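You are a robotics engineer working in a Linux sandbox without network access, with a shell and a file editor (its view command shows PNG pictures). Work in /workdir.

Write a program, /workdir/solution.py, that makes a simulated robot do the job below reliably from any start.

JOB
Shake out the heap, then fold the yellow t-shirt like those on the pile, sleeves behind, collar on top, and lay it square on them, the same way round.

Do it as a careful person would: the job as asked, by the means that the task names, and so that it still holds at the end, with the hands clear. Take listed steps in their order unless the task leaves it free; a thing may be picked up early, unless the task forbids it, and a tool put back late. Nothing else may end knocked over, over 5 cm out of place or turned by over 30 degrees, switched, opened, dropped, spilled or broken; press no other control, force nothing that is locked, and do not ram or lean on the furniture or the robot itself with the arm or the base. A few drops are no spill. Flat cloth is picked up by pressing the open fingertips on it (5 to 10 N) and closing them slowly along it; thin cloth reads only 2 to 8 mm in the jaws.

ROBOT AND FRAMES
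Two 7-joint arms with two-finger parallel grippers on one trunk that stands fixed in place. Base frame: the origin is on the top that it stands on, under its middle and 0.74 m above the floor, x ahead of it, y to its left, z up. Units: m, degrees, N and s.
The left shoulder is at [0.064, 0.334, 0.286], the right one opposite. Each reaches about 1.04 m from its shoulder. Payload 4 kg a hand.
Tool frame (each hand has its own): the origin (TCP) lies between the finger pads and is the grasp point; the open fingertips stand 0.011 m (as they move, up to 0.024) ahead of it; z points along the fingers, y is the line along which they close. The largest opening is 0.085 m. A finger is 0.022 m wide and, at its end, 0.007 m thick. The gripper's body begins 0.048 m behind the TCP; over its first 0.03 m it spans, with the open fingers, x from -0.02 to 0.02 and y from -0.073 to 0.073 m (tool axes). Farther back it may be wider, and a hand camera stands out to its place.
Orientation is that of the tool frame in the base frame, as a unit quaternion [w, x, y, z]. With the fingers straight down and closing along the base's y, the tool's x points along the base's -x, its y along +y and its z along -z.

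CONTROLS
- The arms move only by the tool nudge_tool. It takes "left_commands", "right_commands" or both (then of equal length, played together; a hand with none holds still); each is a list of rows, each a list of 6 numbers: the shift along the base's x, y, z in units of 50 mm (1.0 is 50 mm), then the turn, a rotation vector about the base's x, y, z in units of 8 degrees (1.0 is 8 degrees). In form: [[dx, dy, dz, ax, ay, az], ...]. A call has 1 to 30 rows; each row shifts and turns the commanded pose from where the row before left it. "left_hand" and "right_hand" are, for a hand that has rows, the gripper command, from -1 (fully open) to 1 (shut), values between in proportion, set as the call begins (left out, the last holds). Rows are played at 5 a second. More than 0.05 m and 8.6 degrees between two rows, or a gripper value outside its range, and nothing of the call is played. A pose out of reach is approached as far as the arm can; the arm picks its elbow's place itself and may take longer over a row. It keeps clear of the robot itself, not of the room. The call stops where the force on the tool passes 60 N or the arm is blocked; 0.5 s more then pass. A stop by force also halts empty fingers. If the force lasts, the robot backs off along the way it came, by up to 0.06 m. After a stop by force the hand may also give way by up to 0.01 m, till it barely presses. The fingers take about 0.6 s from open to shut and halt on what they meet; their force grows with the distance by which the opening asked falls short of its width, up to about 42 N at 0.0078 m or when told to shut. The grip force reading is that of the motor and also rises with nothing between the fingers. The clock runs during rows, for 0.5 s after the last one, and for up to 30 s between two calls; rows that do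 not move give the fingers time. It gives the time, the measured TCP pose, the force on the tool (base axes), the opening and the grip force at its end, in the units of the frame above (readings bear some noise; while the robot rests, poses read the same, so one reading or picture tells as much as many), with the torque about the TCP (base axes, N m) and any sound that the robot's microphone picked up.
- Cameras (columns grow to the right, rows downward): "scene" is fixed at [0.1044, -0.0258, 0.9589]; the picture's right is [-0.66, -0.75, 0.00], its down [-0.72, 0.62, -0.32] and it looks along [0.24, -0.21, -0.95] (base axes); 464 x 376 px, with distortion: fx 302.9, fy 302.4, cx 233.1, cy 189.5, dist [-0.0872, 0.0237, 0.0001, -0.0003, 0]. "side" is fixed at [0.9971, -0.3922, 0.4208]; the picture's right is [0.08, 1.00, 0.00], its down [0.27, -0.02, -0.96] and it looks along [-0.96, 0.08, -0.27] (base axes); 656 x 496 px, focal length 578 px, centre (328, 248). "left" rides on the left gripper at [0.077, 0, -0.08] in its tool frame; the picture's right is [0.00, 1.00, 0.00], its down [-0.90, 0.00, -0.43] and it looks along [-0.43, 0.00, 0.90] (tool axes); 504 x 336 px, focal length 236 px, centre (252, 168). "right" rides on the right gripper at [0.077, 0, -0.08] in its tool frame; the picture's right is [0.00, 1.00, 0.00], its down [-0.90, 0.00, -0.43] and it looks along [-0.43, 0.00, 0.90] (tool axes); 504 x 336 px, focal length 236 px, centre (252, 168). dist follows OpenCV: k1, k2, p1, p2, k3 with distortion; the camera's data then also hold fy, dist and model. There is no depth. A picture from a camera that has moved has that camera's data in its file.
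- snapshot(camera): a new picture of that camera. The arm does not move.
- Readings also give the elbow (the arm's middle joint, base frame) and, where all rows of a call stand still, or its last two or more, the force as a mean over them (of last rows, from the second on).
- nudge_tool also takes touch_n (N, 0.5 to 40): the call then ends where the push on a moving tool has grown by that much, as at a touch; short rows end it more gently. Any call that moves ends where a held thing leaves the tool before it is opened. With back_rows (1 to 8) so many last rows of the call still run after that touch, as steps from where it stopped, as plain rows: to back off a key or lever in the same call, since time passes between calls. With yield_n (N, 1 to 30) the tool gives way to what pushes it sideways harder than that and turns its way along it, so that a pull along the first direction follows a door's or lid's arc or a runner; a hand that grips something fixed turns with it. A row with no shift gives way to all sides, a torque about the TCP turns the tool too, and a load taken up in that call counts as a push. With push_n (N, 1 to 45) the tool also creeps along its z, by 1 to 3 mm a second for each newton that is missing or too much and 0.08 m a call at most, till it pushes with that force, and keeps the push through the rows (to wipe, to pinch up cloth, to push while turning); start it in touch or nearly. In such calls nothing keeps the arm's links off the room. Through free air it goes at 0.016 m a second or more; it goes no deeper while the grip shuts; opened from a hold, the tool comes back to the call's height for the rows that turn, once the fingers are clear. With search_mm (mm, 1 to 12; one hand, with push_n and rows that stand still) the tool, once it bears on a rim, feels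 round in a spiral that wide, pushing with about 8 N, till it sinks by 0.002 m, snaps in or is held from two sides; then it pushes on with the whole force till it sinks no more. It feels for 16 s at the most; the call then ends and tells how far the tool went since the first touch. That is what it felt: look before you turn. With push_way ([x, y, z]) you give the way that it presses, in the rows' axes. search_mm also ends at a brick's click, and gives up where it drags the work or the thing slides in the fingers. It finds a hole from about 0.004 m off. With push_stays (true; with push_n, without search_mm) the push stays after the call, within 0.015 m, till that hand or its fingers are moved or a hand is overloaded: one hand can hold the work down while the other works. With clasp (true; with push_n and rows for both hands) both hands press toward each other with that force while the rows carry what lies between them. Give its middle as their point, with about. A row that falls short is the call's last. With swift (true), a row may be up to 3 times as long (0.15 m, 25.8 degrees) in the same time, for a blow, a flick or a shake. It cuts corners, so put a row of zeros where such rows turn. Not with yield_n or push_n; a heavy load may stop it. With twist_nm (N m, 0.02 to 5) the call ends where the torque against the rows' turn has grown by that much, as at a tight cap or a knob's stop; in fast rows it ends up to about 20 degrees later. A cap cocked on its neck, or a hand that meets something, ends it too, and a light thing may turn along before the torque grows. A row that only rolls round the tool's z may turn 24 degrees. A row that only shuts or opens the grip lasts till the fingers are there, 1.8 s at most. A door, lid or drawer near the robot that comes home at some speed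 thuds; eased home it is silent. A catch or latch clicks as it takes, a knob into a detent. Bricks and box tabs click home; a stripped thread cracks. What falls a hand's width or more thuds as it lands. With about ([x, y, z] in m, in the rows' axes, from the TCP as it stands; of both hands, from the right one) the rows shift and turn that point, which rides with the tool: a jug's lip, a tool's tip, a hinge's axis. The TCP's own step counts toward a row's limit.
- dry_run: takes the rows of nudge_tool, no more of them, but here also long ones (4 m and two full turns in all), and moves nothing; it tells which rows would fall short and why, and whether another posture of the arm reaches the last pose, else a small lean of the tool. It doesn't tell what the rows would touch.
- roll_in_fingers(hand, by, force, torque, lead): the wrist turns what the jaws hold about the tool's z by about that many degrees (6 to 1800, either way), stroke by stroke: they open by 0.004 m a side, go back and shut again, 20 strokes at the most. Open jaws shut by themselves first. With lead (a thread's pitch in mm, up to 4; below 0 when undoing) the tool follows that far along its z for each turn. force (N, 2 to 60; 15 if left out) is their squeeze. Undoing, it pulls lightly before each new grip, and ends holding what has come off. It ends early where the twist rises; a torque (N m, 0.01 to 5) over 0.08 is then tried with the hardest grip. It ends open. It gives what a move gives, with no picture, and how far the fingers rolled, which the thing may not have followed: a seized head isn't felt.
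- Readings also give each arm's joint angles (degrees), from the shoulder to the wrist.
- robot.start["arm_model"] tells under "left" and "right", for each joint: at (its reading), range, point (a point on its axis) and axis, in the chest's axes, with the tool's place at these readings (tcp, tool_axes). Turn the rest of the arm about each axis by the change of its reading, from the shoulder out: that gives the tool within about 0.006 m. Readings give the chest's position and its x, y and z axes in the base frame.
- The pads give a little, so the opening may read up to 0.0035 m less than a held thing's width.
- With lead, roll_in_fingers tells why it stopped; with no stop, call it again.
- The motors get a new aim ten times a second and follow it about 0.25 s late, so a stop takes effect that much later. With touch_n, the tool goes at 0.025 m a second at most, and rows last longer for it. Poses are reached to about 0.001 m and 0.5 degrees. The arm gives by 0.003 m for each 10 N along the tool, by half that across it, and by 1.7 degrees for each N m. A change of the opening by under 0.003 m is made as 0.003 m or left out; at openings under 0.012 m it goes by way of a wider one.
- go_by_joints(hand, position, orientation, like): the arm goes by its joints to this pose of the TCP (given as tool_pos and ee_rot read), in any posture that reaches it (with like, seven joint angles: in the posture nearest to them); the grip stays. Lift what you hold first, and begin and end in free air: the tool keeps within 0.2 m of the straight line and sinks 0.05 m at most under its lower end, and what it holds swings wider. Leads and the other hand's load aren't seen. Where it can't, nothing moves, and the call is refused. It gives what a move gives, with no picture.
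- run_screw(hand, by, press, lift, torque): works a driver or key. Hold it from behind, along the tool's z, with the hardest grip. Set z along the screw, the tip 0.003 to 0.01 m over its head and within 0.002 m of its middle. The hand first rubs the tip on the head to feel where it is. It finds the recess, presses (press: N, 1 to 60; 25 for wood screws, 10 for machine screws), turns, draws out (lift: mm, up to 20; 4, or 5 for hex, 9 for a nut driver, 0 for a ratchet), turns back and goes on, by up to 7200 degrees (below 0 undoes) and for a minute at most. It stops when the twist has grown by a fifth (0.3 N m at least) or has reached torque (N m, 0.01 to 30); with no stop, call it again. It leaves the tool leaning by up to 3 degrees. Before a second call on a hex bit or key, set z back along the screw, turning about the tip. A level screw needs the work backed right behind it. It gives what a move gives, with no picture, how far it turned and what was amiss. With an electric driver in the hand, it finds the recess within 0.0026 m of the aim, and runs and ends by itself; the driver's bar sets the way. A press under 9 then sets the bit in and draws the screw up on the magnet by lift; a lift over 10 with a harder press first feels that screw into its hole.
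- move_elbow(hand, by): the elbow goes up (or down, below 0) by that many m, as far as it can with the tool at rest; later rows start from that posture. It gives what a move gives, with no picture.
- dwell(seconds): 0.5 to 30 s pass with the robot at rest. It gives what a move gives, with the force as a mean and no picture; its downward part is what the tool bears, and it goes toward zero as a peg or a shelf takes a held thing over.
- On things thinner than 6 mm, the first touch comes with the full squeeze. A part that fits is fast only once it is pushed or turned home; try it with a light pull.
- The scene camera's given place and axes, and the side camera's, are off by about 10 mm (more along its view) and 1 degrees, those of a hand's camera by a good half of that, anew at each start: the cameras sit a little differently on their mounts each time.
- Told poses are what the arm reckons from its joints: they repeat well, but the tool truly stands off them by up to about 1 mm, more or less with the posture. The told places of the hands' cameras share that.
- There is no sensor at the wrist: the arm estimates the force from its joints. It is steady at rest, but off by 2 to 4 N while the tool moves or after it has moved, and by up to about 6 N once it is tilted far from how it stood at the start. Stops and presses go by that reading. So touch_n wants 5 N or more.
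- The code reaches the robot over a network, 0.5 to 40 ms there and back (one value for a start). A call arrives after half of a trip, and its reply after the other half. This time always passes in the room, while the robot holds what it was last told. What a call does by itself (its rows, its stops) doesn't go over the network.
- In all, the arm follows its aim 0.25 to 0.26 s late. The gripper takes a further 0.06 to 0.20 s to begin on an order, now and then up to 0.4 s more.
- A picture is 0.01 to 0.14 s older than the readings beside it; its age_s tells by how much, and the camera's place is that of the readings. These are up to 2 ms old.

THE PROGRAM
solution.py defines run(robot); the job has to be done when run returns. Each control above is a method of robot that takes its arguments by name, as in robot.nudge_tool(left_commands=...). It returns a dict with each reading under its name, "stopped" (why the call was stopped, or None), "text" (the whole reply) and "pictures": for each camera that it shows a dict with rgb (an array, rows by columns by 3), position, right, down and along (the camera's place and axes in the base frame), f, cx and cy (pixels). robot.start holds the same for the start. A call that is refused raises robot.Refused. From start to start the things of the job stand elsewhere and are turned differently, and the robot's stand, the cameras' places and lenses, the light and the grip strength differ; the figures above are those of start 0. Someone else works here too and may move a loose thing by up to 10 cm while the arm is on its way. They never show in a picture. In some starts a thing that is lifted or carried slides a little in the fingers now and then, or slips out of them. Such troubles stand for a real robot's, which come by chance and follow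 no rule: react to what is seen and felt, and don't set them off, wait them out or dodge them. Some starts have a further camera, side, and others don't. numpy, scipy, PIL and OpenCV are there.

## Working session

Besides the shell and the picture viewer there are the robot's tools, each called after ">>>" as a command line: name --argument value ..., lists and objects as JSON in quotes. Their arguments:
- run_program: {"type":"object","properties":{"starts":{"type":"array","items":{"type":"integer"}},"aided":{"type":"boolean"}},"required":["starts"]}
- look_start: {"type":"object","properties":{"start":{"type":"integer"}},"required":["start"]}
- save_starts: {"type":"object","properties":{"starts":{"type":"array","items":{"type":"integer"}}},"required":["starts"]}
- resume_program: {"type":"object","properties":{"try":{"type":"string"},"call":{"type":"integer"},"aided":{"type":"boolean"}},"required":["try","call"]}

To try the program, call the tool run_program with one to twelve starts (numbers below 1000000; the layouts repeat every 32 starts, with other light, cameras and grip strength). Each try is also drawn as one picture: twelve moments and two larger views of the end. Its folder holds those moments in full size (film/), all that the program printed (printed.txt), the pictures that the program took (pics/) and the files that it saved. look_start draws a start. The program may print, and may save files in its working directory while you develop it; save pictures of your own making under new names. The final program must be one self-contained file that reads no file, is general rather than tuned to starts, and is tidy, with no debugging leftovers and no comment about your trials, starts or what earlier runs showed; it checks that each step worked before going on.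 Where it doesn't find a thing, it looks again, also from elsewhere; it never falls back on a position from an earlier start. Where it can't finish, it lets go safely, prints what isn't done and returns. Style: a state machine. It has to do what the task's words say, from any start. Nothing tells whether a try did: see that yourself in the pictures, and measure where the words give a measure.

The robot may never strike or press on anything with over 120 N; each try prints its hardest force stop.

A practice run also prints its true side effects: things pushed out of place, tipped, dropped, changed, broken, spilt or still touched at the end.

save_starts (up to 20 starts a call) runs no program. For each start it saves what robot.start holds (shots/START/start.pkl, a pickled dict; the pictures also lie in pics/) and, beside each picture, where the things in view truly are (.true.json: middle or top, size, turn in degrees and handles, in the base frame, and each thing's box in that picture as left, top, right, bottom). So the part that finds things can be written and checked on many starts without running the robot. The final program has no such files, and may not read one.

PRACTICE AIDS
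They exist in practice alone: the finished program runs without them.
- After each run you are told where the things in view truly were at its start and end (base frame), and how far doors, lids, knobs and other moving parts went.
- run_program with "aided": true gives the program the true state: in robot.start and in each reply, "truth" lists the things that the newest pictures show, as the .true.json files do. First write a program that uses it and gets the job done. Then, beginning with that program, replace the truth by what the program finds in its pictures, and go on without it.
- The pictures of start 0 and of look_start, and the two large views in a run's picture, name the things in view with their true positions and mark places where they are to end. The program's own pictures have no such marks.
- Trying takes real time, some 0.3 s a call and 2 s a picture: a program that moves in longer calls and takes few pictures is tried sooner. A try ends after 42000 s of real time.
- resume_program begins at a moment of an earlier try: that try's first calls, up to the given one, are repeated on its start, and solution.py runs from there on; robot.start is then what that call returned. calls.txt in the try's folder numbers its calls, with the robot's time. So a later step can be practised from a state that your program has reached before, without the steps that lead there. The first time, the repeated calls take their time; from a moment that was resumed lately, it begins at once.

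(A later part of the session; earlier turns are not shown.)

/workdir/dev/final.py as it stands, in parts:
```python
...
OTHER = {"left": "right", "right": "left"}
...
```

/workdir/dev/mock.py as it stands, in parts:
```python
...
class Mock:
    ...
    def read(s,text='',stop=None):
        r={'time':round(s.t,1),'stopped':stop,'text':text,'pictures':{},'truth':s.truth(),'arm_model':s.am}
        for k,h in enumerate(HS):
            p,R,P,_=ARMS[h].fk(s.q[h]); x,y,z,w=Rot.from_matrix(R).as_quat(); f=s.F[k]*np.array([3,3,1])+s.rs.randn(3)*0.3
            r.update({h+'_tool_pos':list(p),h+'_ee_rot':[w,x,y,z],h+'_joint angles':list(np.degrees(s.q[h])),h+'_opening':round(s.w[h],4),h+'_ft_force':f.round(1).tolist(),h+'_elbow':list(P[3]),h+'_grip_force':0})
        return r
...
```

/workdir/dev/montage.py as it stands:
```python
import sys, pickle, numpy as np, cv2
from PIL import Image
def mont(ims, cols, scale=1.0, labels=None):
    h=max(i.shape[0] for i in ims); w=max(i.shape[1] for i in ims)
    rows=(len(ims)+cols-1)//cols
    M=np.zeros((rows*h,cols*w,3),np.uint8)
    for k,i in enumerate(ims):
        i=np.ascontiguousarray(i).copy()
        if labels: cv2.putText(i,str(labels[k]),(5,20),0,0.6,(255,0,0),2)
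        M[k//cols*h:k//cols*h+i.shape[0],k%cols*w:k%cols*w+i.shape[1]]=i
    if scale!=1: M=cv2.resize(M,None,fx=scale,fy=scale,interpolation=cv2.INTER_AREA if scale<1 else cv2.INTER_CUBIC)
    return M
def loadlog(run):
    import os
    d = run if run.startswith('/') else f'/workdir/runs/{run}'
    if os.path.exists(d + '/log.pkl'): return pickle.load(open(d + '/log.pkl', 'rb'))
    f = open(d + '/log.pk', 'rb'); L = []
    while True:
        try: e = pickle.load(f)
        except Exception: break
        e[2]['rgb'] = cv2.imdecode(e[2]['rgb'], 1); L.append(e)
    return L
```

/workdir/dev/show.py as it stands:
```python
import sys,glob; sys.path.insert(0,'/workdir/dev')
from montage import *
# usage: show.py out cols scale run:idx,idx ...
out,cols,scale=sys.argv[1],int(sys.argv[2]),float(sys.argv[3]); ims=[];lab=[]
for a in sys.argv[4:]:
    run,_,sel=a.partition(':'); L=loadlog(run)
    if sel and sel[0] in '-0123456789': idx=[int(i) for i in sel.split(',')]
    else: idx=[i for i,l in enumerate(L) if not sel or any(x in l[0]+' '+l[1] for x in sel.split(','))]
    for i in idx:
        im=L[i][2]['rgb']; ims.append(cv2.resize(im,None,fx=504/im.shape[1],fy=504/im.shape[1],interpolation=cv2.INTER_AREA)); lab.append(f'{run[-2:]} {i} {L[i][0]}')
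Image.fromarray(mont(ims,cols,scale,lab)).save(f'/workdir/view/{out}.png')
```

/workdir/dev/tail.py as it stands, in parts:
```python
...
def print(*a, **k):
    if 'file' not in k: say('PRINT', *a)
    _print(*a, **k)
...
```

View /workdir/view/a.png

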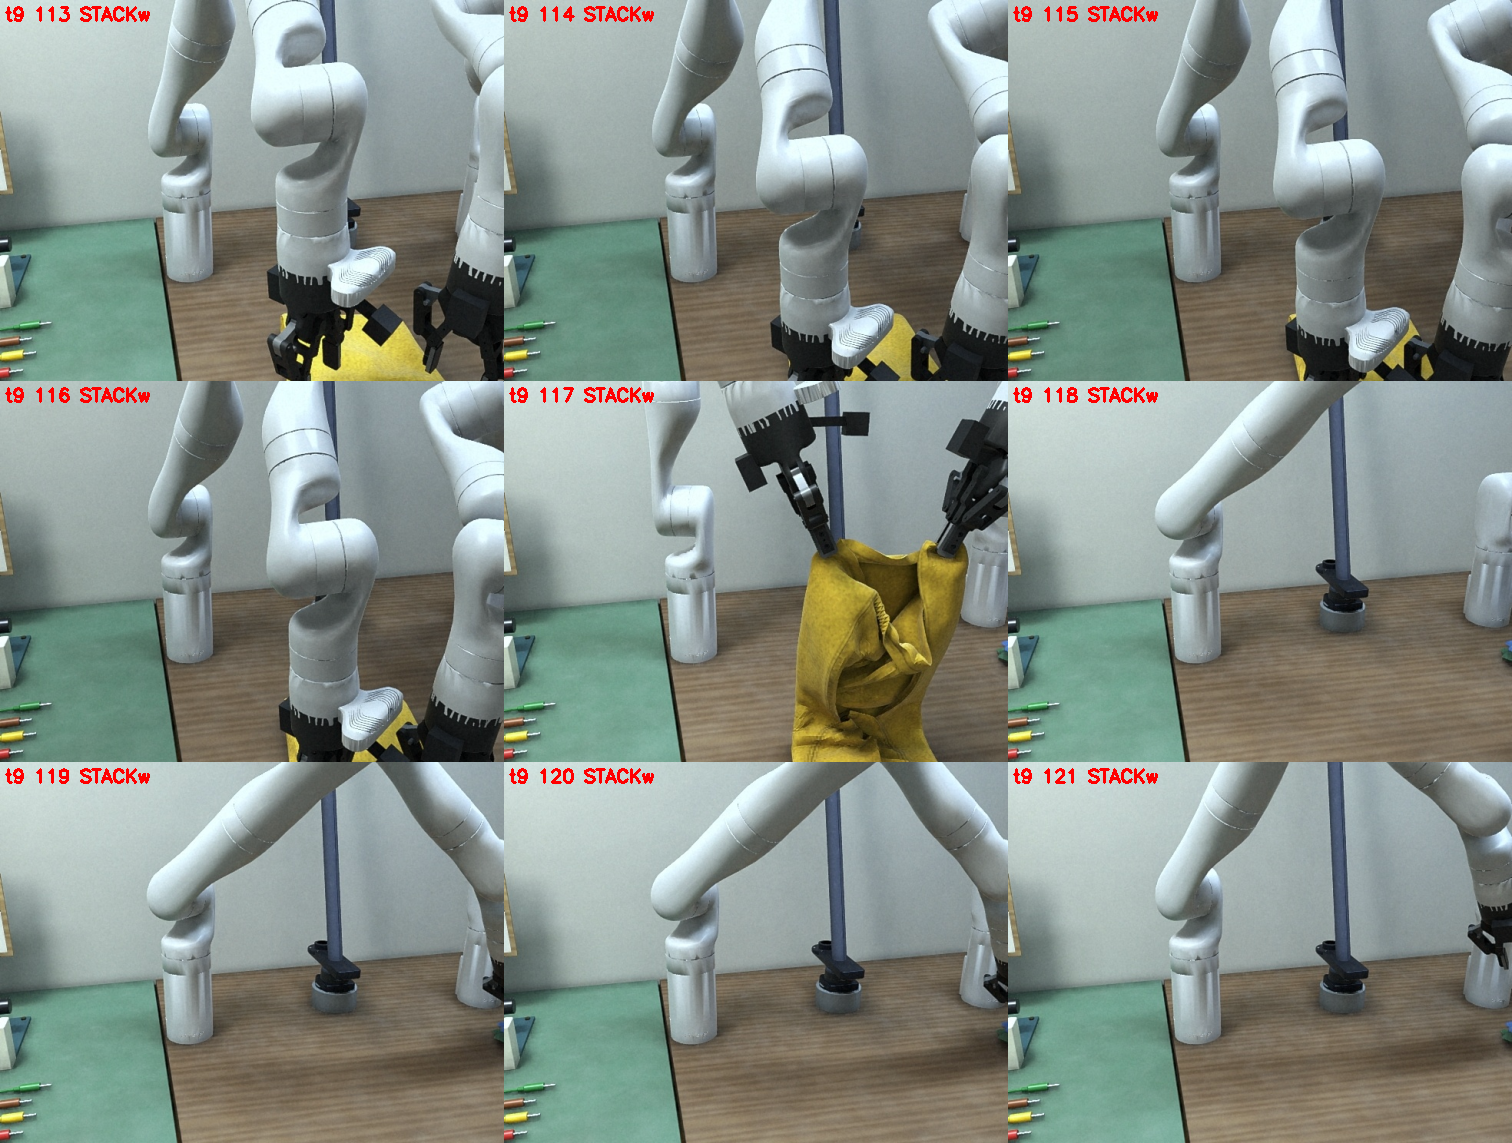

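```bash
cd /workdir; for s in 0 2 3; do echo == $s; grep -E "snap|STATE" runs/010_start$s/log.txt | awk '/STATE/{printf "\n%s: ",$2} /snap/{printf "%s%s ", substr($3,1,1) ($4=="w"?"w":""), $NF}'; echo; done; awk '/STATE PICK_UP/,/t 50.9 face/' runs/010_start0/log.txt | cut -c1-200 | grep -v snap
```

```text
== 0

SURVEY: sw0 r1 l2 
PICK_UP: sw3 sw4 l5 sw6 sw7 sw8 sw9 
REGRASP: sw10 r11 sw12 r13 sw14 r15 sw16 r17 sw18 sw19 sw20 
REGRASP: sw21 r22 sw23 r24 sw25 r26 sw27 r28 sw29 sw30 sw31 
REGRASP: sw32 r33 sw34 r35 sw36 r37 sw38 r39 sw40 sw41 sw42 
REGRASP: sw43 r44 sw45 r46 sw47 r48 sw49 r50 sw51 sw52 sw53 
REGRASP: sw54 r55 sw56 r57 sw58 r59 sw60 r61 sw62 sw63 sw64 
REGRASP: sw65 r66 sw67 r68 sw69 r70 sw71 r72 sw73 sw74 sw75 
REGRASP: sw76 r77 sw78 r79 sw80 r81 sw82 r83 sw84 sw85 sw86 
REGRASP: sw87 r88 sw89 r90 sw91 r92 sw93 r94 sw95 sw96 sw97 
REGRASP: sw98 r99 sw100 r101 sw102 r103 sw104 r105 sw106 sw107 sw108 
REGRASP: sw109 r110 sw111 r112 sw113 r114 sw115 r116 sw117 sw118 sw119 
REGRASP: sw120 r121 sw122 r123 sw124 r125 sw126 r127 sw128 sw129 sw130 
REGRASP: s131 s132 
== 2

SURVEY: sw0 r1 l2 
PICK_UP: sw3 sw4 l5 sw6 sw7 sw8 sw9 
REGRASP: sw10 r11 sw12 r13 sw14 r15 sw16 r17 sw18 sw19 sw20 sw21 
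REGRASP: sw22 l23 sw24 l25 sw26 l27 sw28 l29 sw30 sw31 sw32 sw33 
REGRASP: sw34 r35 sw36 r37 sw38 r39 sw40 r41 sw42 sw43 sw44 sw45 
REGRASP: sw46 l47 sw48 l49 sw50 l51 sw52 l53 sw54 sw55 sw56 
REGRASP: sw57 l58 sw59 l60 sw61 l62 sw63 l64 sw65 sw66 sw67 
REGRASP: sw68 l69 sw70 l71 sw72 l73 sw74 l75 sw76 sw77 sw78 
RECOVER: s79 s80 
== 3

SURVEY: sw0 r1 l2 
PICK_UP: sw3 sw4 l5 sw6 sw7 sw8 sw9 
REGRASP: sw10 r11 sw12 r13 sw14 r15 sw16 sw17 sw18 sw19 
REGRASP: sw20 l21 sw22 l23 sw24 l25 sw26 l27 sw28 sw29 sw30 
REGRASP: sw31 l32 sw33 l34 sw35 l36 sw37 l38 sw39 sw40 sw41 
REGRASP: sw42 l43 sw44 l45 sw46 l47 sw48 l49 sw50 sw51 sw52 
REGRASP: sw53 l54 sw55 l56 sw57 l58 sw59 l60 sw61 sw62 sw63 
REGRASP: sw64 l65 sw66 l67 sw68 l69 sw70 l71 sw72 sw73 sw74 
REGRASP: sw75 l76 sw77 l78 sw79 l80 sw81 l82 sw83 sw84 sw85 
REGRASP: sw86 l87 sw88 l89 sw90 l91 sw92 l93 sw94 sw95 sw96 
REGRASP: sw97 l98 sw99 l100 sw101 l102 sw103 l104 sw105 sw106 sw107 
REGRASP: sw108 l109 sw110 l111 sw112 l113 sw114 l115 sw116 sw117 sw118 sw119 
REGRASP: sw120 r121 sw122 r123 sw124 r125 sw126 sw127 sw128 sw129 
REGRASP: sw130 l131 sw132 l133 sw134 l135 sw136 sw137 sw138 sw139 
REGRASP: sw140 r141 sw142 r143 sw144 r145 sw146 sw147 sw148 
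LAY_OUT: sw149 sw150 sw151 sw152 r153 
TAKE_TIPS: sw154 r155 sw156 sw157 sw158 sw159 
LAY_OUT: s160 s161 
STATE PICK_UP t 4.2 face_up False span None grabs 0
5 PICK_UP nudge 7  t 7.8 real 22 stop None
      l [0.32, 0.27, 0.337] [0, 11, 0] 0.0853 [0.8, -1.3, 1.5] [21, -15, 3, 110, 4, 74, -19] e [-0.04, 0.37, 0.69]
      r [0.52, -0.33, 0.3] [90, 0, 88] 0.0853 [3.4, -1.7, -1.2] [-65, 74, -66, 78, -22, 84, 109] e [0.22, -0.7, 0.41]
      truth [[0.243, -0.138, 0.002], [0.319, -0.119, 0.001], [0.341, -0.24, 0.001], [0.263, -0.069, 0.003]] [0.415, -0.195, 0.002] 0.17 0.127
7 PICK_UP nudge 5  t 9.5 real 28 stop None
      l [0.332, -0.141, 0.258] [-90, 0, 0] 0.0853 [-1.0, 0.6, 1.9] [48, 36, -24, 64, 14, 84, 20] e [0.23, 0.15, 0.63]
      r [0.52, -0.331, 0.3] [90, 0, 88] 0.0853 [3.0, -2.8, -0.8] [-65, 74, -66, 78, -22, 84, 109] e [0.22, -0.7, 0.41]
      truth [[0.243, -0.138, 0.002], [0.319, -0.119, 0.001], [0.341, -0.24, 0.001], [0.263, -0.069, 0.003]] [0.415, -0.195, 0.002] 0.17 0.127
      truth [[0.243, -0.138, 0.002], [0.319, -0.119, 0.001], [0.341, -0.24, 0.001], [0.263, -0.069, 0.003]] [0.415, -0.195, 0.002] 0.17 0.127
10 PICK_UP nudge 5  t 11.2 real 52 stop None
      l [0.32, -0.148, 0.051] [-90, 0, 0] 0.0853 [-0.6, 0.8, 0.9] [50, 47, -20, 83, 19, 53, 14] e [0.26, 0.1, 0.57]
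      r [0.52, -0.33, 0.3] [90, 0, 88] 0.0853 [3.0, -2.8, -0.9] [-65, 74, -66, 78, -22, 84, 109] e [0.22, -0.7, 0.41]
      truth [[0.243, -0.138, 0.002], [0.319, -0.119, 0.001], [0.34, -0.24, 0.001], [0.263, -0.069, 0.003]] [0.415, -0.195, 0.002] 0.17 0.096
12 PICK_UP nudge 1 left_hand=1 t 16.0 real 245 stop None
      l [0.321, -0.148, 0.051] [-90, 0, 0] 0.0087 [-0.8, 2.6, 0.7] [50, 47, -20, 83, 19, 53, 14] e [0.26, 0.1, 0.57]
      r [0.52, -0.33, 0.3] [90, 0, 88] 0.0853 [3.1, -2.9, -0.9] [-65, 74, -66, 78, -22, 84, 109] e [0.22, -0.7, 0.41]
      truth [[0.243, -0.137, 0.002], [0.319, -0.119, 0.001], [0.34, -0.24, 0.001], [0.263, -0.069, 0.003]] [0.416, -0.194, 0.003] 0.17 0.094
14 PICK_UP nudge 8  t 19.8 real 432 stop None
      l [0.439, -0.0, 0.64] [-90, -1, -88] 0.0084 [3.0, 1.2, -4.1] [-31, 13, -39, 88, -81, 82, 98] e [0.13, 0.38, 0.7]
      r [0.52, -0.33, 0.3] [90, 0, 88] 0.0853 [3.2, -3.4, -1.1] [-65, 74, -66, 78, -22, 84, 109] e [0.22, -0.7, 0.41]
      truth [[0.358, -0.088, 0.547], [0.4, -0.048, 0.573], [0.474, -0.085, 0.495], [0.392, 0.051, 0.408]] [0.468, -0.078, 0.446] 0.1 0.699
16 PICK_UP nudge 6  t 23.5 real 606 stop None
      l [0.439, 0.0, 0.64] [-90, 0, -88] 0.0084 [0.6, 1.0, -3.6] [-39, 15, -50, 88, -78, 79, 97] e [0.14, 0.4, 0.69]
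      r [0.52, -0.33, 0.3] [90, 0, 88] 0.0853 [2.4, -3.6, -0.9] [-65, 74, -66, 78, -22, 84, 109] e [0.22, -0.7, 0.41]
      truth [[0.361, -0.064, 0.532], [0.397, -0.043, 0.573], [0.478, -0.079, 0.488], [0.394, 0.059, 0.404]] [0.473, -0.072, 0.442] 0.09 0.696
STATE REGRASP t 23.5 face_up False span None grabs 0
18 REGRASP nudge 2 right_hand=-1 t 25.2 real 713 stop None
      l [0.44, -0.001, 0.64] [-90, 0, -88] 0.0084 [3.1, 1.4, -3.9] [-39, 15, -50, 88, -78, 78, 98] e [0.14, 0.4, 0.69]
      r [0.541, -0.162, 0.25] [90, 0, 98] 0.0853 [2.9, -1.9, -0.9] [-53, 86, -68, 91, -27, 60, 121] e [0.31, -0.67, 0.32]
      truth [[0.361, -0.065, 0.532], [0.397, -0.044, 0.573], [0.477, -0.079, 0.487], [0.398, 0.059, 0.404]] [0.472, -0.07, 0.441] 0.09 0.696
20 REGRASP dwell 0  t 26.4 real 768 stop None
      l [0.44, -0.001, 0.64] [-90, 0, -88] 0.0084 [3.1, 1.4, -4.3] [-39, 15, -50, 88, -78, 78, 98] e [0.14, 0.4, 0.69]
      r [0.541, -0.161, 0.25] [90, 0, 98] 0.0853 [3.0, -2.2, -0.9] [-53, 86, -68, 91, -27, 60, 121] e [0.31, -0.67, 0.32]
      truth [[0.361, -0.065, 0.531], [0.398, -0.045, 0.573], [0.478, -0.079, 0.487], [0.398, 0.058, 0.403]] [0.473, -0.071, 0.441] 0.09 0.696
22 REGRASP nudge 1 right_hand=-1 t 28.0 real 849 stop None
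      l [0.441, 0.001, 0.579] [-90, 0, -88] 0.0084 [3.6, 1.6, -2.9] [-38, 18, -49, 97, -79, 76, 108] e [0.15, 0.41, 0.69]
      r [0.539, -0.158, 0.31] [90, 0, 98] 0.0853 [3.2, -2.6, -2.1] [-53, 81, -72, 93, -30, 59, 118] e [0.3, -0.67, 0.36]
      truth [[0.362, -0.063, 0.47], [0.398, -0.043, 0.512], [0.479, -0.08, 0.427], [0.399, 0.06, 0.343]] [0.474, -0.072, 0.381] 0.09 0.635
24 REGRASP dwell 0  t 29.1 real 907 stop None
      l [0.44, 0.001, 0.58] [-90, 0, -88] 0.0084 [3.5, 1.7, -3.1] [-38, 18, -49, 97, -79, 76, 108] e [0.15, 0.41, 0.69]
      r [0.539, -0.158, 0.31] [90, 0, 98] 0.0853 [3.3, -2.7, -2.1] [-53, 81, -72, 93, -30, 59, 118] e [0.3, -0.67, 0.36]
      truth [[0.362, -0.063, 0.471], [0.398, -0.043, 0.512], [0.478, -0.078, 0.427], [0.399, 0.06, 0.343]] [0.473, -0.07, 0.381] 0.09 0.635
26 REGRASP nudge 3  t 31.1 real 1006 stop None
      l [0.44, 0.001, 0.579] [-90, 0, -88] 0.0084 [3.6, 1.0, -3.0] [-38, 18, -49, 97, -79, 76, 108] e [0.15, 0.41, 0.69]
      r [0.341, -0.16, 0.31] [90, 0, 98] 0.0853 [4.0, -3.1, -1.6] [-74, 80, -73, 129, -31, 45, 128] e [0.16, -0.73, 0.36]
      truth [[0.362, -0.063, 0.471], [0.398, -0.043, 0.512], [0.479, -0.079, 0.427], [0.399, 0.06, 0.343]] [0.474, -0.07, 0.381] 0.09 0.635
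      truth [[0.362, -0.063, 0.471], [0.398, -0.043, 0.512], [0.479, -0.079, 0.427], [0.399, 0.06, 0.343]] [0.474, -0.07, 0.381] 0.09 0.635
29 REGRASP nudge 2  t 32.2 real 1069 stop None
      l [0.441, 0.001, 0.58] [-90, 0, -88] 0.0084 [3.4, 1.0, -3.7] [-38, 18, -49, 97, -79, 76, 108] e [0.15, 0.41, 0.69]
      r [0.44, -0.16, 0.31] [90, 0, 98] 0.0853 [2.5, -2.8, -1.2] [-64, 80, -72, 112, -31, 51, 124] e [0.23, -0.7, 0.36]
      truth [[0.362, -0.063, 0.471], [0.398, -0.043, 0.512], [0.478, -0.078, 0.427], [0.398, 0.06, 0.343]] [0.473, -0.07, 0.381] 0.09 0.635
      truth [[0.362, -0.062, 0.471], [0.398, -0.043, 0.512], [0.479, -0.078, 0.427], [0.398, 0.06, 0.343]] [0.474, -0.07, 0.381] 0.09 0.635
   > lowest_tail [0.447 0.088 0.338]
32 REGRASP nudge 8  t 34.5 real 1215 stop None
      l [0.441, 0.001, 0.58] [-90, 0, -88] 0.0084 [3.2, 0.5, -3.9] [-38, 18, -49, 97, -79, 76, 108] e [0.15, 0.41, 0.69]
      r [0.447, 0.107, 0.367] [89, 0, 100] 0.0853 [1.8, -2.2, -2.1] [-27, 94, -96, 114, -45, 4, 135] e [0.43, -0.53, 0.27]
      truth [[0.362, -0.064, 0.471], [0.398, -0.043, 0.512], [0.481, -0.073, 0.426], [0.391, 0.063, 0.373]] [0.478, -0.057, 0.38] 0.1 0.636
34 REGRASP nudge 1 right_hand=1 t 37.6 real 1402 stop None
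      l [0.441, 0.001, 0.58] [-90, 0, -88] 0.0084 [3.1, 0.5, -3.9] [-38, 18, -49, 97, -79, 76, 108] e [0.15, 0.41, 0.69]
      r [0.446, 0.107, 0.367] [90, 0, 100] 0.0 [3.9, -2.7, -1.1] [-27, 94, -96, 114, -45, 4, 136] e [0.43, -0.53, 0.26]
      truth [[0.361, -0.062, 0.471], [0.398, -0.042, 0.512], [0.479, -0.071, 0.425], [0.418, 0.069, 0.368]] [0.476, -0.057, 0.38] 0.1 0.635
36 REGRASP nudge 2 right_hand=-1 t 38.5 real 1456 stop None
      l [0.44, 0.001, 0.579] [-90, 0, -88] 0.0084 [3.9, 1.0, -2.8] [-38, 18, -49, 97, -79, 76, 108] e [0.15, 0.41, 0.69]
      r [0.447, 0.006, 0.311] [90, 0, 100] 0.0849 [3.3, -2.6, -1.3] [-43, 91, -82, 117, -42, 23, 136] e [0.36, -0.62, 0.28]
      truth [[0.362, -0.063, 0.47], [0.398, -0.043, 0.511], [0.48, -0.065, 0.424], [0.4, 0.069, 0.345]] [0.473, -0.055, 0.377] 0.1 0.635
STATE REGRASP t 38.5 face_up False span None grabs 0
38 REGRASP nudge 3 right_hand=-1 t 39.8 real 1524 stop None
      l [0.439, -0.0, 0.641] [-90, 0, -88] 0.0084 [2.1, 2.3, -4.1] [-39, 15, -49, 88, -78, 79, 98] e [0.14, 0.4, 0.69]
      r [0.54, -0.16, 0.25] [90, 0, 98] 0.0853 [3.3, -1.4, -0.8] [-52, 86, -67, 91, -29, 61, 122] e [0.31, -0.67, 0.32]
      truth [[0.363, -0.064, 0.531], [0.399, -0.044, 0.573], [0.481, -0.078, 0.489], [0.397, 0.056, 0.403]] [0.478, -0.071, 0.443] 0.09 0.697
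40 REGRASP dwell 0  t 40.9 real 1588 stop None
      l [0.44, 0.0, 0.64] [-90, 0, -88] 0.0084 [2.5, 2.3, -4.4] [-39, 15, -49, 88, -78, 79, 98] e [0.14, 0.4, 0.69]
      r [0.54, -0.16, 0.25] [90, 0, 98] 0.0853 [3.1, -1.7, -0.4] [-52, 86, -67, 91, -29, 60, 122] e [0.31, -0.67, 0.32]
      truth [[0.361, -0.064, 0.531], [0.398, -0.044, 0.573], [0.479, -0.077, 0.487], [0.4, 0.058, 0.403]] [0.475, -0.07, 0.441] 0.1 0.696
42 REGRASP nudge 1 right_hand=-1 t 41.9 real 1635 stop None
      l [0.44, -0.0, 0.579] [-90, 0, -88] 0.0084 [4.2, 3.3, -3.4] [-38, 17, -48, 97, -78, 76, 108] e [0.15, 0.41, 0.69]
      r [0.54, -0.161, 0.311] [90, 0, 98] 0.0853 [3.0, -1.5, -2.2] [-53, 80, -70, 93, -32, 60, 118] e [0.3, -0.67, 0.36]
      truth [[0.361, -0.06, 0.47], [0.398, -0.043, 0.512], [0.477, -0.079, 0.426], [0.403, 0.056, 0.341]] [0.472, -0.073, 0.381] 0.09 0.636
44 REGRASP dwell 0  t 43.0 real 1692 stop None
      l [0.44, 0.0, 0.58] [-90, 0, -88] 0.0084 [4.0, 3.2, -3.0] [-38, 17, -48, 97, -78, 76, 108] e [0.15, 0.41, 0.69]
      r [0.54, -0.161, 0.31] [90, 0, 98] 0.0853 [3.0, -1.5, -2.3] [-53, 80, -70, 93, -32, 60, 119] e [0.3, -0.67, 0.36]
      truth [[0.361, -0.063, 0.471], [0.398, -0.044, 0.512], [0.479, -0.076, 0.427], [0.4, 0.059, 0.343]] [0.475, -0.069, 0.381] 0.1 0.636
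46 REGRASP nudge 3  t 44.3 real 1755 stop None
      l [0.44, 0.0, 0.58] [-90, 0, -88] 0.0084 [3.3, 3.5, -3.5] [-38, 17, -48, 97, -78, 76, 108] e [0.15, 0.41, 0.69]
      r [0.34, -0.159, 0.311] [90, 0, 98] 0.0853 [4.1, -1.1, -0.8] [-74, 79, -72, 129, -33, 45, 130] e [0.16, -0.73, 0.37]
      truth [[0.361, -0.063, 0.471], [0.398, -0.044, 0.512], [0.479, -0.076, 0.426], [0.4, 0.059, 0.343]] [0.474, -0.07, 0.38] 0.09 0.636
      truth [[0.361, -0.063, 0.471], [0.398, -0.044, 0.512], [0.478, -0.076, 0.426], [0.4, 0.059, 0.343]] [0.473, -0.07, 0.38] 0.09 0.636
49 REGRASP nudge 2  t 45.2 real 1800 stop None
      l [0.44, 0.0, 0.58] [-90, 0, -88] 0.0084 [3.3, 2.9, -3.3] [-38, 17, -48, 97, -78, 76, 108] e [0.15, 0.41, 0.69]
      r [0.44, -0.159, 0.309] [91, -1, 98] 0.0853 [2.4, -3.1, -0.1] [-63, 79, -72, 111, -32, 53, 124] e [0.24, -0.7, 0.37]
      truth [[0.361, -0.063, 0.471], [0.398, -0.044, 0.512], [0.478, -0.077, 0.427], [0.4, 0.058, 0.342]] [0.473, -0.07, 0.381] 0.1 0.636
      truth [[0.361, -0.063, 0.471], [0.398, -0.044, 0.512], [0.478, -0.077, 0.427], [0.4, 0.058, 0.343]] [0.473, -0.07, 0.38] 0.1 0.636
   > lowest_tail [0.444 0.107 0.334]
52 REGRASP nudge 8  t 47.5 real 1912 stop None
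      l [0.44, 0.0, 0.58] [-90, 0, -88] 0.0084 [3.4, 2.6, -1.7] [-38, 17, -48, 97, -78, 76, 108] e [0.15, 0.41, 0.69]
      r [0.443, 0.125, 0.363] [89, 1, 100] 0.0853 [3.4, -1.6, -0.6] [-24, 96, -98, 114, -46, 0, 139] e [0.44, -0.51, 0.25]
      truth [[0.361, -0.063, 0.471], [0.398, -0.044, 0.512], [0.479, -0.067, 0.425], [0.394, 0.052, 0.367]] [0.47, -0.055, 0.412] 0.1 0.636
54 REGRASP nudge 1 right_hand=1 t 49.8 real 2035 stop None
      l [0.44, 0.0, 0.58] [-90, 0, -88] 0.0084 [3.3, 2.7, -1.8] [-38, 17, -48, 97, -78, 76, 108] e [0.15, 0.41, 0.69]
      r [0.444, 0.125, 0.363] [90, 0, 100] 0.0 [3.6, -3.2, -1.0] [-24, 96, -98, 114, -46, 1, 139] e [0.44, -0.51, 0.25]
      truth [[0.361, -0.062, 0.471], [0.398, -0.043, 0.512], [0.48, -0.068, 0.425], [0.415, 0.052, 0.359]] [0.47, -0.056, 0.411] 0.1 0.636
56 REGRASP nudge 2 right_hand=-1 t 50.9 real 2090 stop None
      l [0.44, -0.0, 0.58] [-90, 0, -88] 0.0084 [1.8, 1.5, -2.6] [-38, 17, -48, 97, -78, 76, 108] e [0.15, 0.41, 0.69]
      r [0.443, 0.026, 0.307] [90, 0, 100] 0.0853 [3.5, -1.7, -0.3] [-40, 94, -83, 117, -45, 19, 140] e [0.38, -0.61, 0.27]
      truth [[0.362, -0.063, 0.47], [0.398, -0.045, 0.512], [0.481, -0.081, 0.428], [0.407, 0.051, 0.339]] [0.476, -0.073, 0.383] 0.1 0.636
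STATE REGRASP t 50.9 face_up False span None grabs 0
```

```bash
cd /workdir; python3 dev/show.py a 4 0.9 010_start0:8,9,10,11,12,13,14,15,16,17,18,19,20,21,22,23
```

```text
(no output)
```

View /workdir/view/a.png

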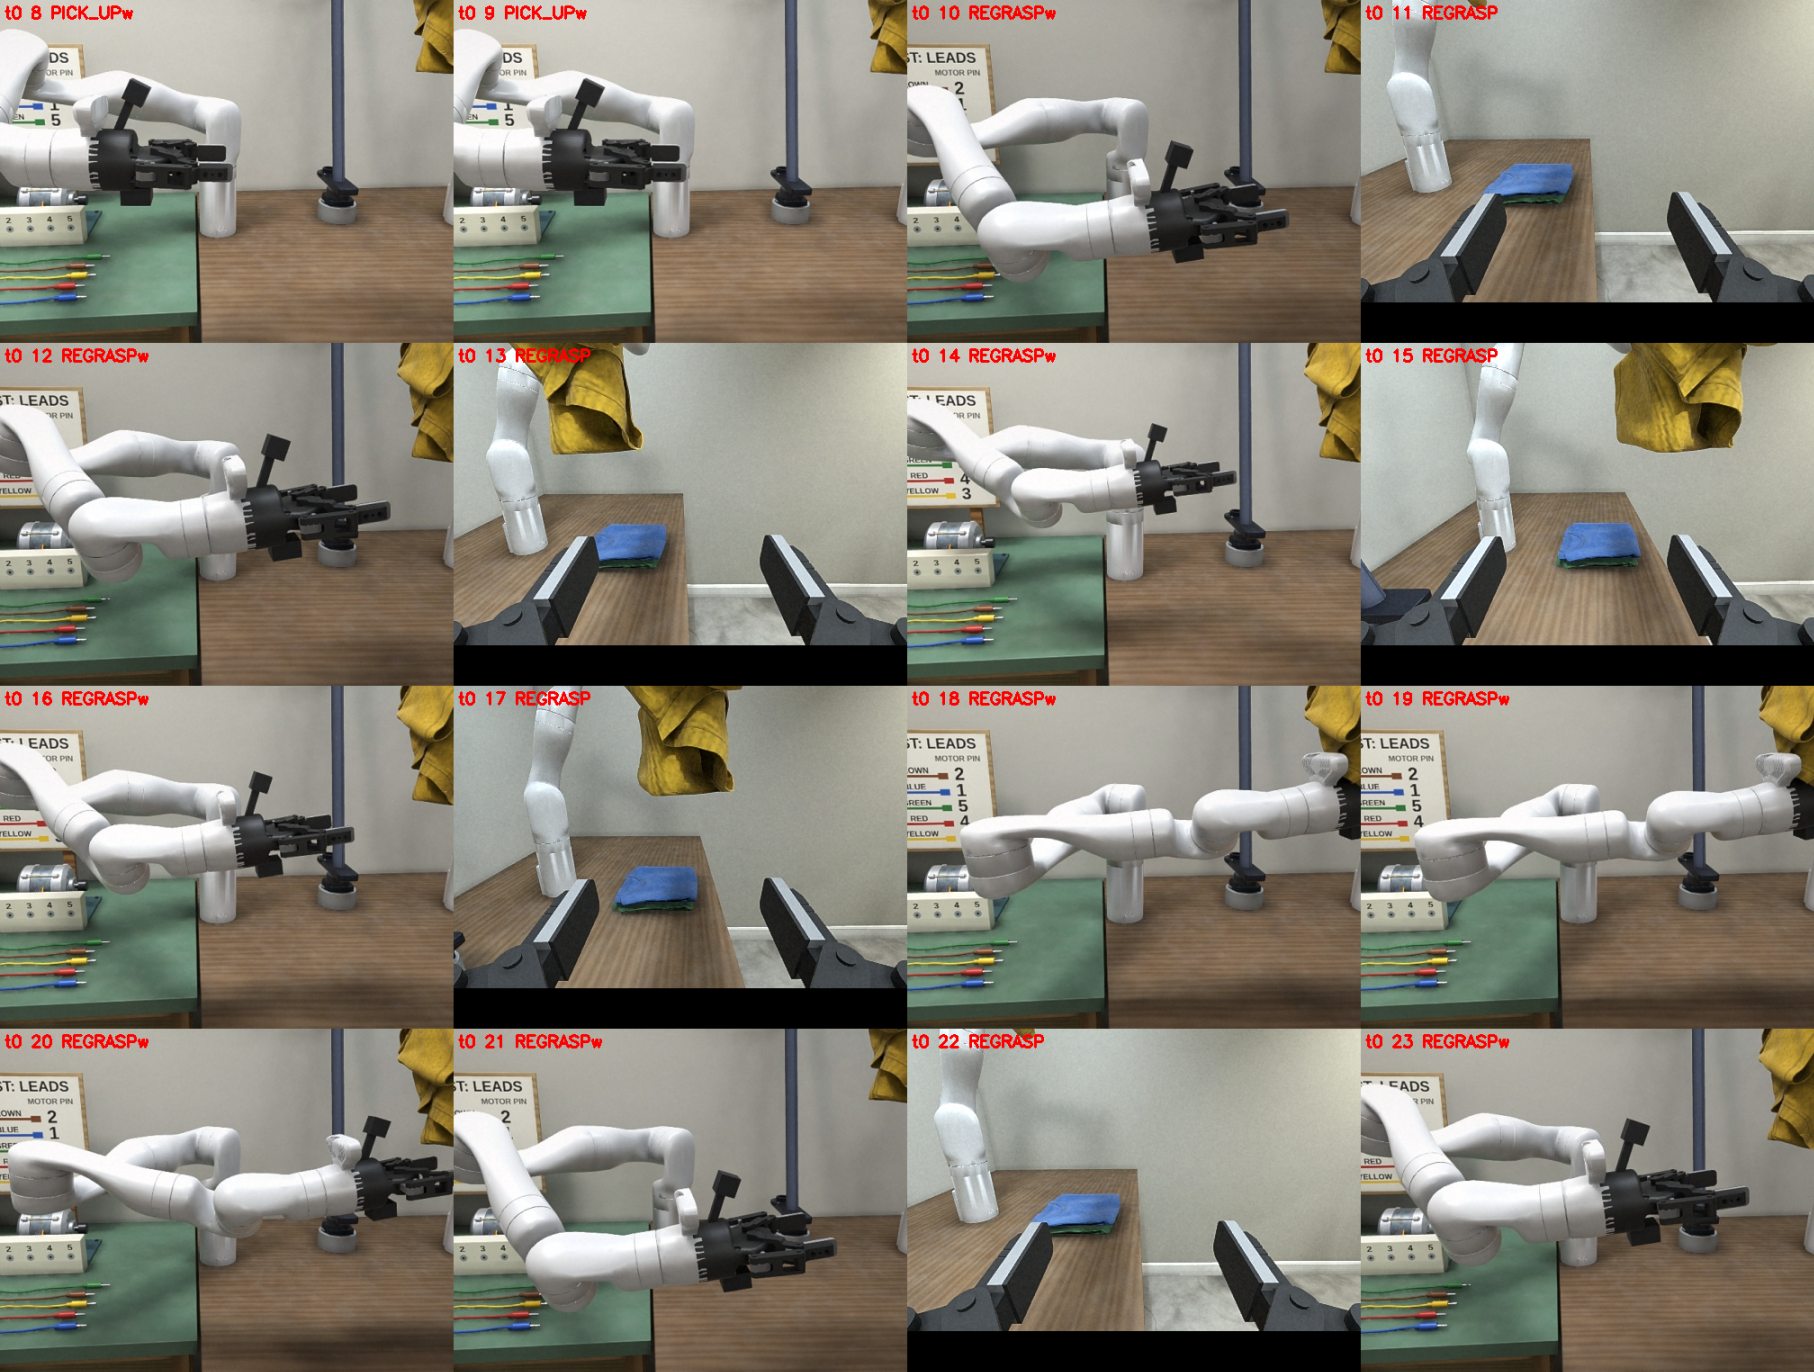

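```bash
cd /workdir; python3 - <<'E'
import sys; sys.path.insert(0,'dev')
from montage import *
import final as F
for run in ['010_start0','010_start2','010_start3','010_start9']:
    L=loadlog(run); print(run)
    txt=open(f'runs/{run}/log.txt').read().split('STATE REGRASP')[1:]
    import re
    for blk in txt[:14]:
        blk=blk.split('STATE')[0]
        m=re.search(r'lowest_tail (.*)',blk)
        if not m: continue
        pre=blk[:m.start()]; idx=[int(i) for i in re.findall(r'snap (?:left|right)  idx (\d+)',pre)][-3:]
        tr=[t for t in L[idx[-1]][3] if 'yellow t' in t['name']]
        post=blk[m.end():]
        g=re.search(r'nudge 1 (left|right)_hand=1 .*\n.*\n.*',post)
        seeker=g.group(1); line=g.group(0).split('\n')[1 if seeker=='left' else 2].split()
        rd=L[idx[-1]][4]; holder=F.OTHER[seeker]
        pts=np.array(tr[0]['own_corners']+[tr[0]['neck']]) if tr else None
        k=pts[:,2].argmin() if tr else None
        print(' ',idx,seeker,'tail',m.group(1),'lowest corner',k,pts[k] if tr else None,'holder z %.2f open %.4f'%(rd[holder+'_tool_pos'][2],rd[holder+'_opening']),'-> grab open',line[7], 'z of corners',pts[:,2] if tr else None, 'top',tr[0]['top_z'] if tr else None)
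E
```

```text
010_start0
  [13, 15, 17] right tail [0.447 0.088 0.338] lowest corner 3 [0.398 0.06  0.343] holder z 0.58 open 0.0084 -> grab open 0.0 z of corners [0.471 0.512 0.427 0.343 0.381] top 0.635
  [24, 26, 28] right tail [0.444 0.107 0.334] lowest corner 3 [0.4   0.058 0.343] holder z 0.58 open 0.0084 -> grab open 0.0 z of corners [0.471 0.512 0.427 0.343 0.38 ] top 0.636
  [35, 37, 39] right tail [0.44  0.108 0.334] lowest corner 3 [0.402 0.054 0.339] holder z 0.58 open 0.0084 -> grab open 0.0 z of corners [0.47  0.512 0.426 0.339 0.381] top 0.635
  [46, 48, 50] right tail [0.44  0.111 0.334] lowest corner 3 [0.403 0.055 0.34 ] holder z 0.58 open 0.0084 -> grab open 0.0 z of corners [0.471 0.512 0.426 0.34  0.38 ] top 0.636
  [57, 59, 61] right tail [0.44  0.111 0.334] lowest corner 3 [0.401 0.055 0.346] holder z 0.58 open 0.0084 -> grab open 0.0 z of corners [0.471 0.512 0.427 0.346 0.38 ] top 0.636
  [68, 70, 72] right tail [0.44  0.108 0.334] lowest corner 3 [0.402 0.054 0.347] holder z 0.58 open 0.0084 -> grab open 0.0 z of corners [0.47  0.512 0.427 0.347 0.38 ] top 0.636
  [79, 81, 83] right tail [0.44  0.108 0.334] lowest corner 3 [0.402 0.054 0.347] holder z 0.58 open 0.0084 -> grab open 0.0 z of corners [0.47  0.512 0.426 0.347 0.379] top 0.636
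  [90, 92, 94] right tail [0.44  0.108 0.334] lowest corner 3 [0.402 0.053 0.347] holder z 0.58 open 0.0084 -> grab open 0.0 z of corners [0.47  0.512 0.426 0.347 0.379] top 0.636
  [101, 103, 105] right tail [0.436 0.108 0.334] lowest corner 3 [0.402 0.053 0.347] holder z 0.58 open 0.0084 -> grab open 0.0 z of corners [0.47  0.512 0.427 0.347 0.38 ] top 0.636
  [112, 114, 116] right tail [0.44  0.108 0.334] lowest corner 3 [0.401 0.053 0.348] holder z 0.58 open 0.0084 -> grab open 0.0 z of corners [0.47  0.513 0.427 0.348 0.38 ] top 0.636
  [123, 125, 127] right tail [0.44  0.111 0.334] lowest corner 3 [0.401 0.052 0.348] holder z 0.58 open 0.0084 -> grab open 0.0 z of corners [0.471 0.513 0.427 0.348 0.38 ] top 0.637
010_start2
  [13, 15, 17] right tail [ 0.39  -0.08   0.394] lowest corner 0 [ 0.387 -0.086  0.384] holder z 0.58 open 0.0107 -> grab open 0.0036 z of corners [0.384 0.41  0.431 0.457 0.48 ] top 0.638
  [25, 27, 29] left tail [0.473 0.012 0.306] lowest corner 4 [0.507 0.052 0.332] holder z 0.74 open 0.0036 -> grab open 0.0032 z of corners [0.706 0.725 0.396 0.44  0.332] top 0.765
  [37, 39, 41] right tail [ 0.468 -0.059  0.342] lowest corner 0 [ 0.477 -0.067  0.334] holder z 0.74 open 0.0032 -> grab open 0.0036 z of corners [0.334 0.35  0.597 0.583 0.757] top 0.778
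  [49, 51, 53] left tail [ 0.383 -0.1    0.346] lowest corner 2 [ 0.367 -0.002  0.346] holder z 0.80 open 0.0036 -> grab open 0.0 z of corners [0.769 0.617 0.346 0.482 0.396] top 0.834
  [60, 62, 64] left tail [ 0.394 -0.092  0.346] lowest corner 2 [ 0.377 -0.003  0.345] holder z 0.80 open 0.0036 -> grab open 0.0 z of corners [0.768 0.616 0.345 0.482 0.396] top 0.833
  [71, 73, 75] left tail [ 0.389 -0.124  0.342] lowest corner 2 [ 0.368 -0.007  0.347] holder z 0.80 open 0.0036 -> grab open 0.0013 z of corners [0.768 0.616 0.347 0.482 0.396] top 0.833
010_start3
  [11, 13, 15] right tail [ 0.458 -0.004  0.25 ] lowest corner 0 [ 0.452 -0.02   0.257] holder z 0.64 open 0.0084 -> grab open 0.0036 z of corners [0.257 0.365 0.599 0.394 0.651] top 0.688
  [23, 25, 27] left tail [ 0.459 -0.099  0.35 ] lowest corner 2 [ 0.411 -0.023  0.349] holder z 0.80 open 0.0036 -> grab open 0.0 z of corners [0.787 0.576 0.349 0.484 0.446] top 0.832
  [34, 36, 38] left tail [ 0.477 -0.118  0.35 ] lowest corner 2 [ 0.421 -0.017  0.348] holder z 0.80 open 0.0036 -> grab open 0.0004 z of corners [0.787 0.576 0.348 0.484 0.439] top 0.832
  [45, 47, 49] left tail [ 0.481 -0.115  0.35 ] lowest corner 2 [ 0.419 -0.016  0.348] holder z 0.80 open 0.0036 -> grab open 0.0 z of corners [0.787 0.576 0.348 0.484 0.438] top 0.832
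  [56, 58, 60] left tail [ 0.46  -0.107  0.354] lowest corner 2 [ 0.418 -0.012  0.348] holder z 0.80 open 0.0036 -> grab open 0.0 z of corners [0.788 0.577 0.348 0.484 0.438] top 0.833
  [67, 69, 71] left tail [ 0.47  -0.108  0.354] lowest corner 2 [ 0.423 -0.018  0.348] holder z 0.80 open 0.0036 -> grab open 0.0 z of corners [0.787 0.576 0.348 0.484 0.438] top 0.832
  [78, 80, 82] left tail [ 0.459 -0.091  0.354] lowest corner 2 [ 0.418 -0.011  0.348] holder z 0.80 open 0.0040 -> grab open 0.0 z of corners [0.788 0.577 0.348 0.484 0.439] top 0.833
  [89, 91, 93] left tail [ 0.46  -0.091  0.354] lowest corner 2 [ 0.423 -0.019  0.348] holder z 0.80 open 0.0036 -> grab open 0.0 z of corners [0.788 0.577 0.348 0.484 0.438] top 0.833
  [100, 102, 104] left tail [ 0.46  -0.091  0.354] lowest corner 2 [ 0.423 -0.018  0.348] holder z 0.80 open 0.0036 -> grab open 0.0 z of corners [0.787 0.576 0.348 0.484 0.435] top 0.832
  [111, 113, 115] left tail [ 0.447 -0.043  0.354] lowest corner 2 [ 0.424 -0.015  0.347] holder z 0.80 open 0.0036 -> grab open 0.0016 z of corners [0.788 0.577 0.347 0.484 0.434] top 0.833
  [121, 123, 125] right tail [0.437 0.025 0.334] lowest corner 0 [0.412 0.007 0.323] holder z 0.80 open 0.0016 -> grab open 0.0044 z of corners [0.323 0.488 0.775 0.398 0.669] top 0.837
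  [131, 133, 135] left tail [0.435 0.08  0.334] lowest corner 2 [0.428 0.08  0.324] holder z 0.80 open 0.0044 -> grab open 0.0036 z of corners [0.77  0.571 0.324 0.505 0.395] top 0.83
  [141, 143, 145] right tail [ 0.403 -0.004  0.302] lowest corner 0 [ 0.392 -0.017  0.3  ] holder z 0.80 open 0.0036 -> grab open 0.0024 z of corners [0.3   0.472 0.771 0.34  0.585] top 0.823
010_start9
  [13, 15, 17] right tail [0.445 0.033 0.334] lowest corner 0 [0.448 0.036 0.329] holder z 0.58 open 0.0064 -> grab open 0.0024 z of corners [0.329 0.4   0.38  0.35  0.435] top 0.624
  [23, 25, 27] left tail [ 0.462 -0.02   0.31 ] lowest corner 2 [0.456 0.004 0.302] holder z 0.80 open 0.0024 -> grab open 0.004 z of corners [0.77  0.538 0.302 0.513 0.389] top 0.824
  [33, 35, 37] right tail [ 0.494 -0.02   0.334] lowest corner 0 [0.511 0.019 0.327] holder z 0.80 open 0.0040 -> grab open 0.0024 z of corners [0.327 0.497 0.784 0.351 0.605] top 0.831
  [43, 45, 47] left tail [0.39  0.027 0.314] lowest corner 2 [0.389 0.037 0.306] holder z 0.80 open 0.0024 -> grab open 0.0032 z of corners [0.756 0.517 0.306 0.521 0.395] top 0.823
```

```bash
cd /workdir; python3 dev/show.py a 6 0.62 010_start2:13,15,17,25,27,29,37,39,41,49,51,53,71,73,75 010_start3:11,13,15,23,25,27,111,113,115,121,123,125,131,133,135,141,143,145 010_start9:13,15,17,23,25,27,33,35,37,43,45,47
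```

```text
(no output)
```

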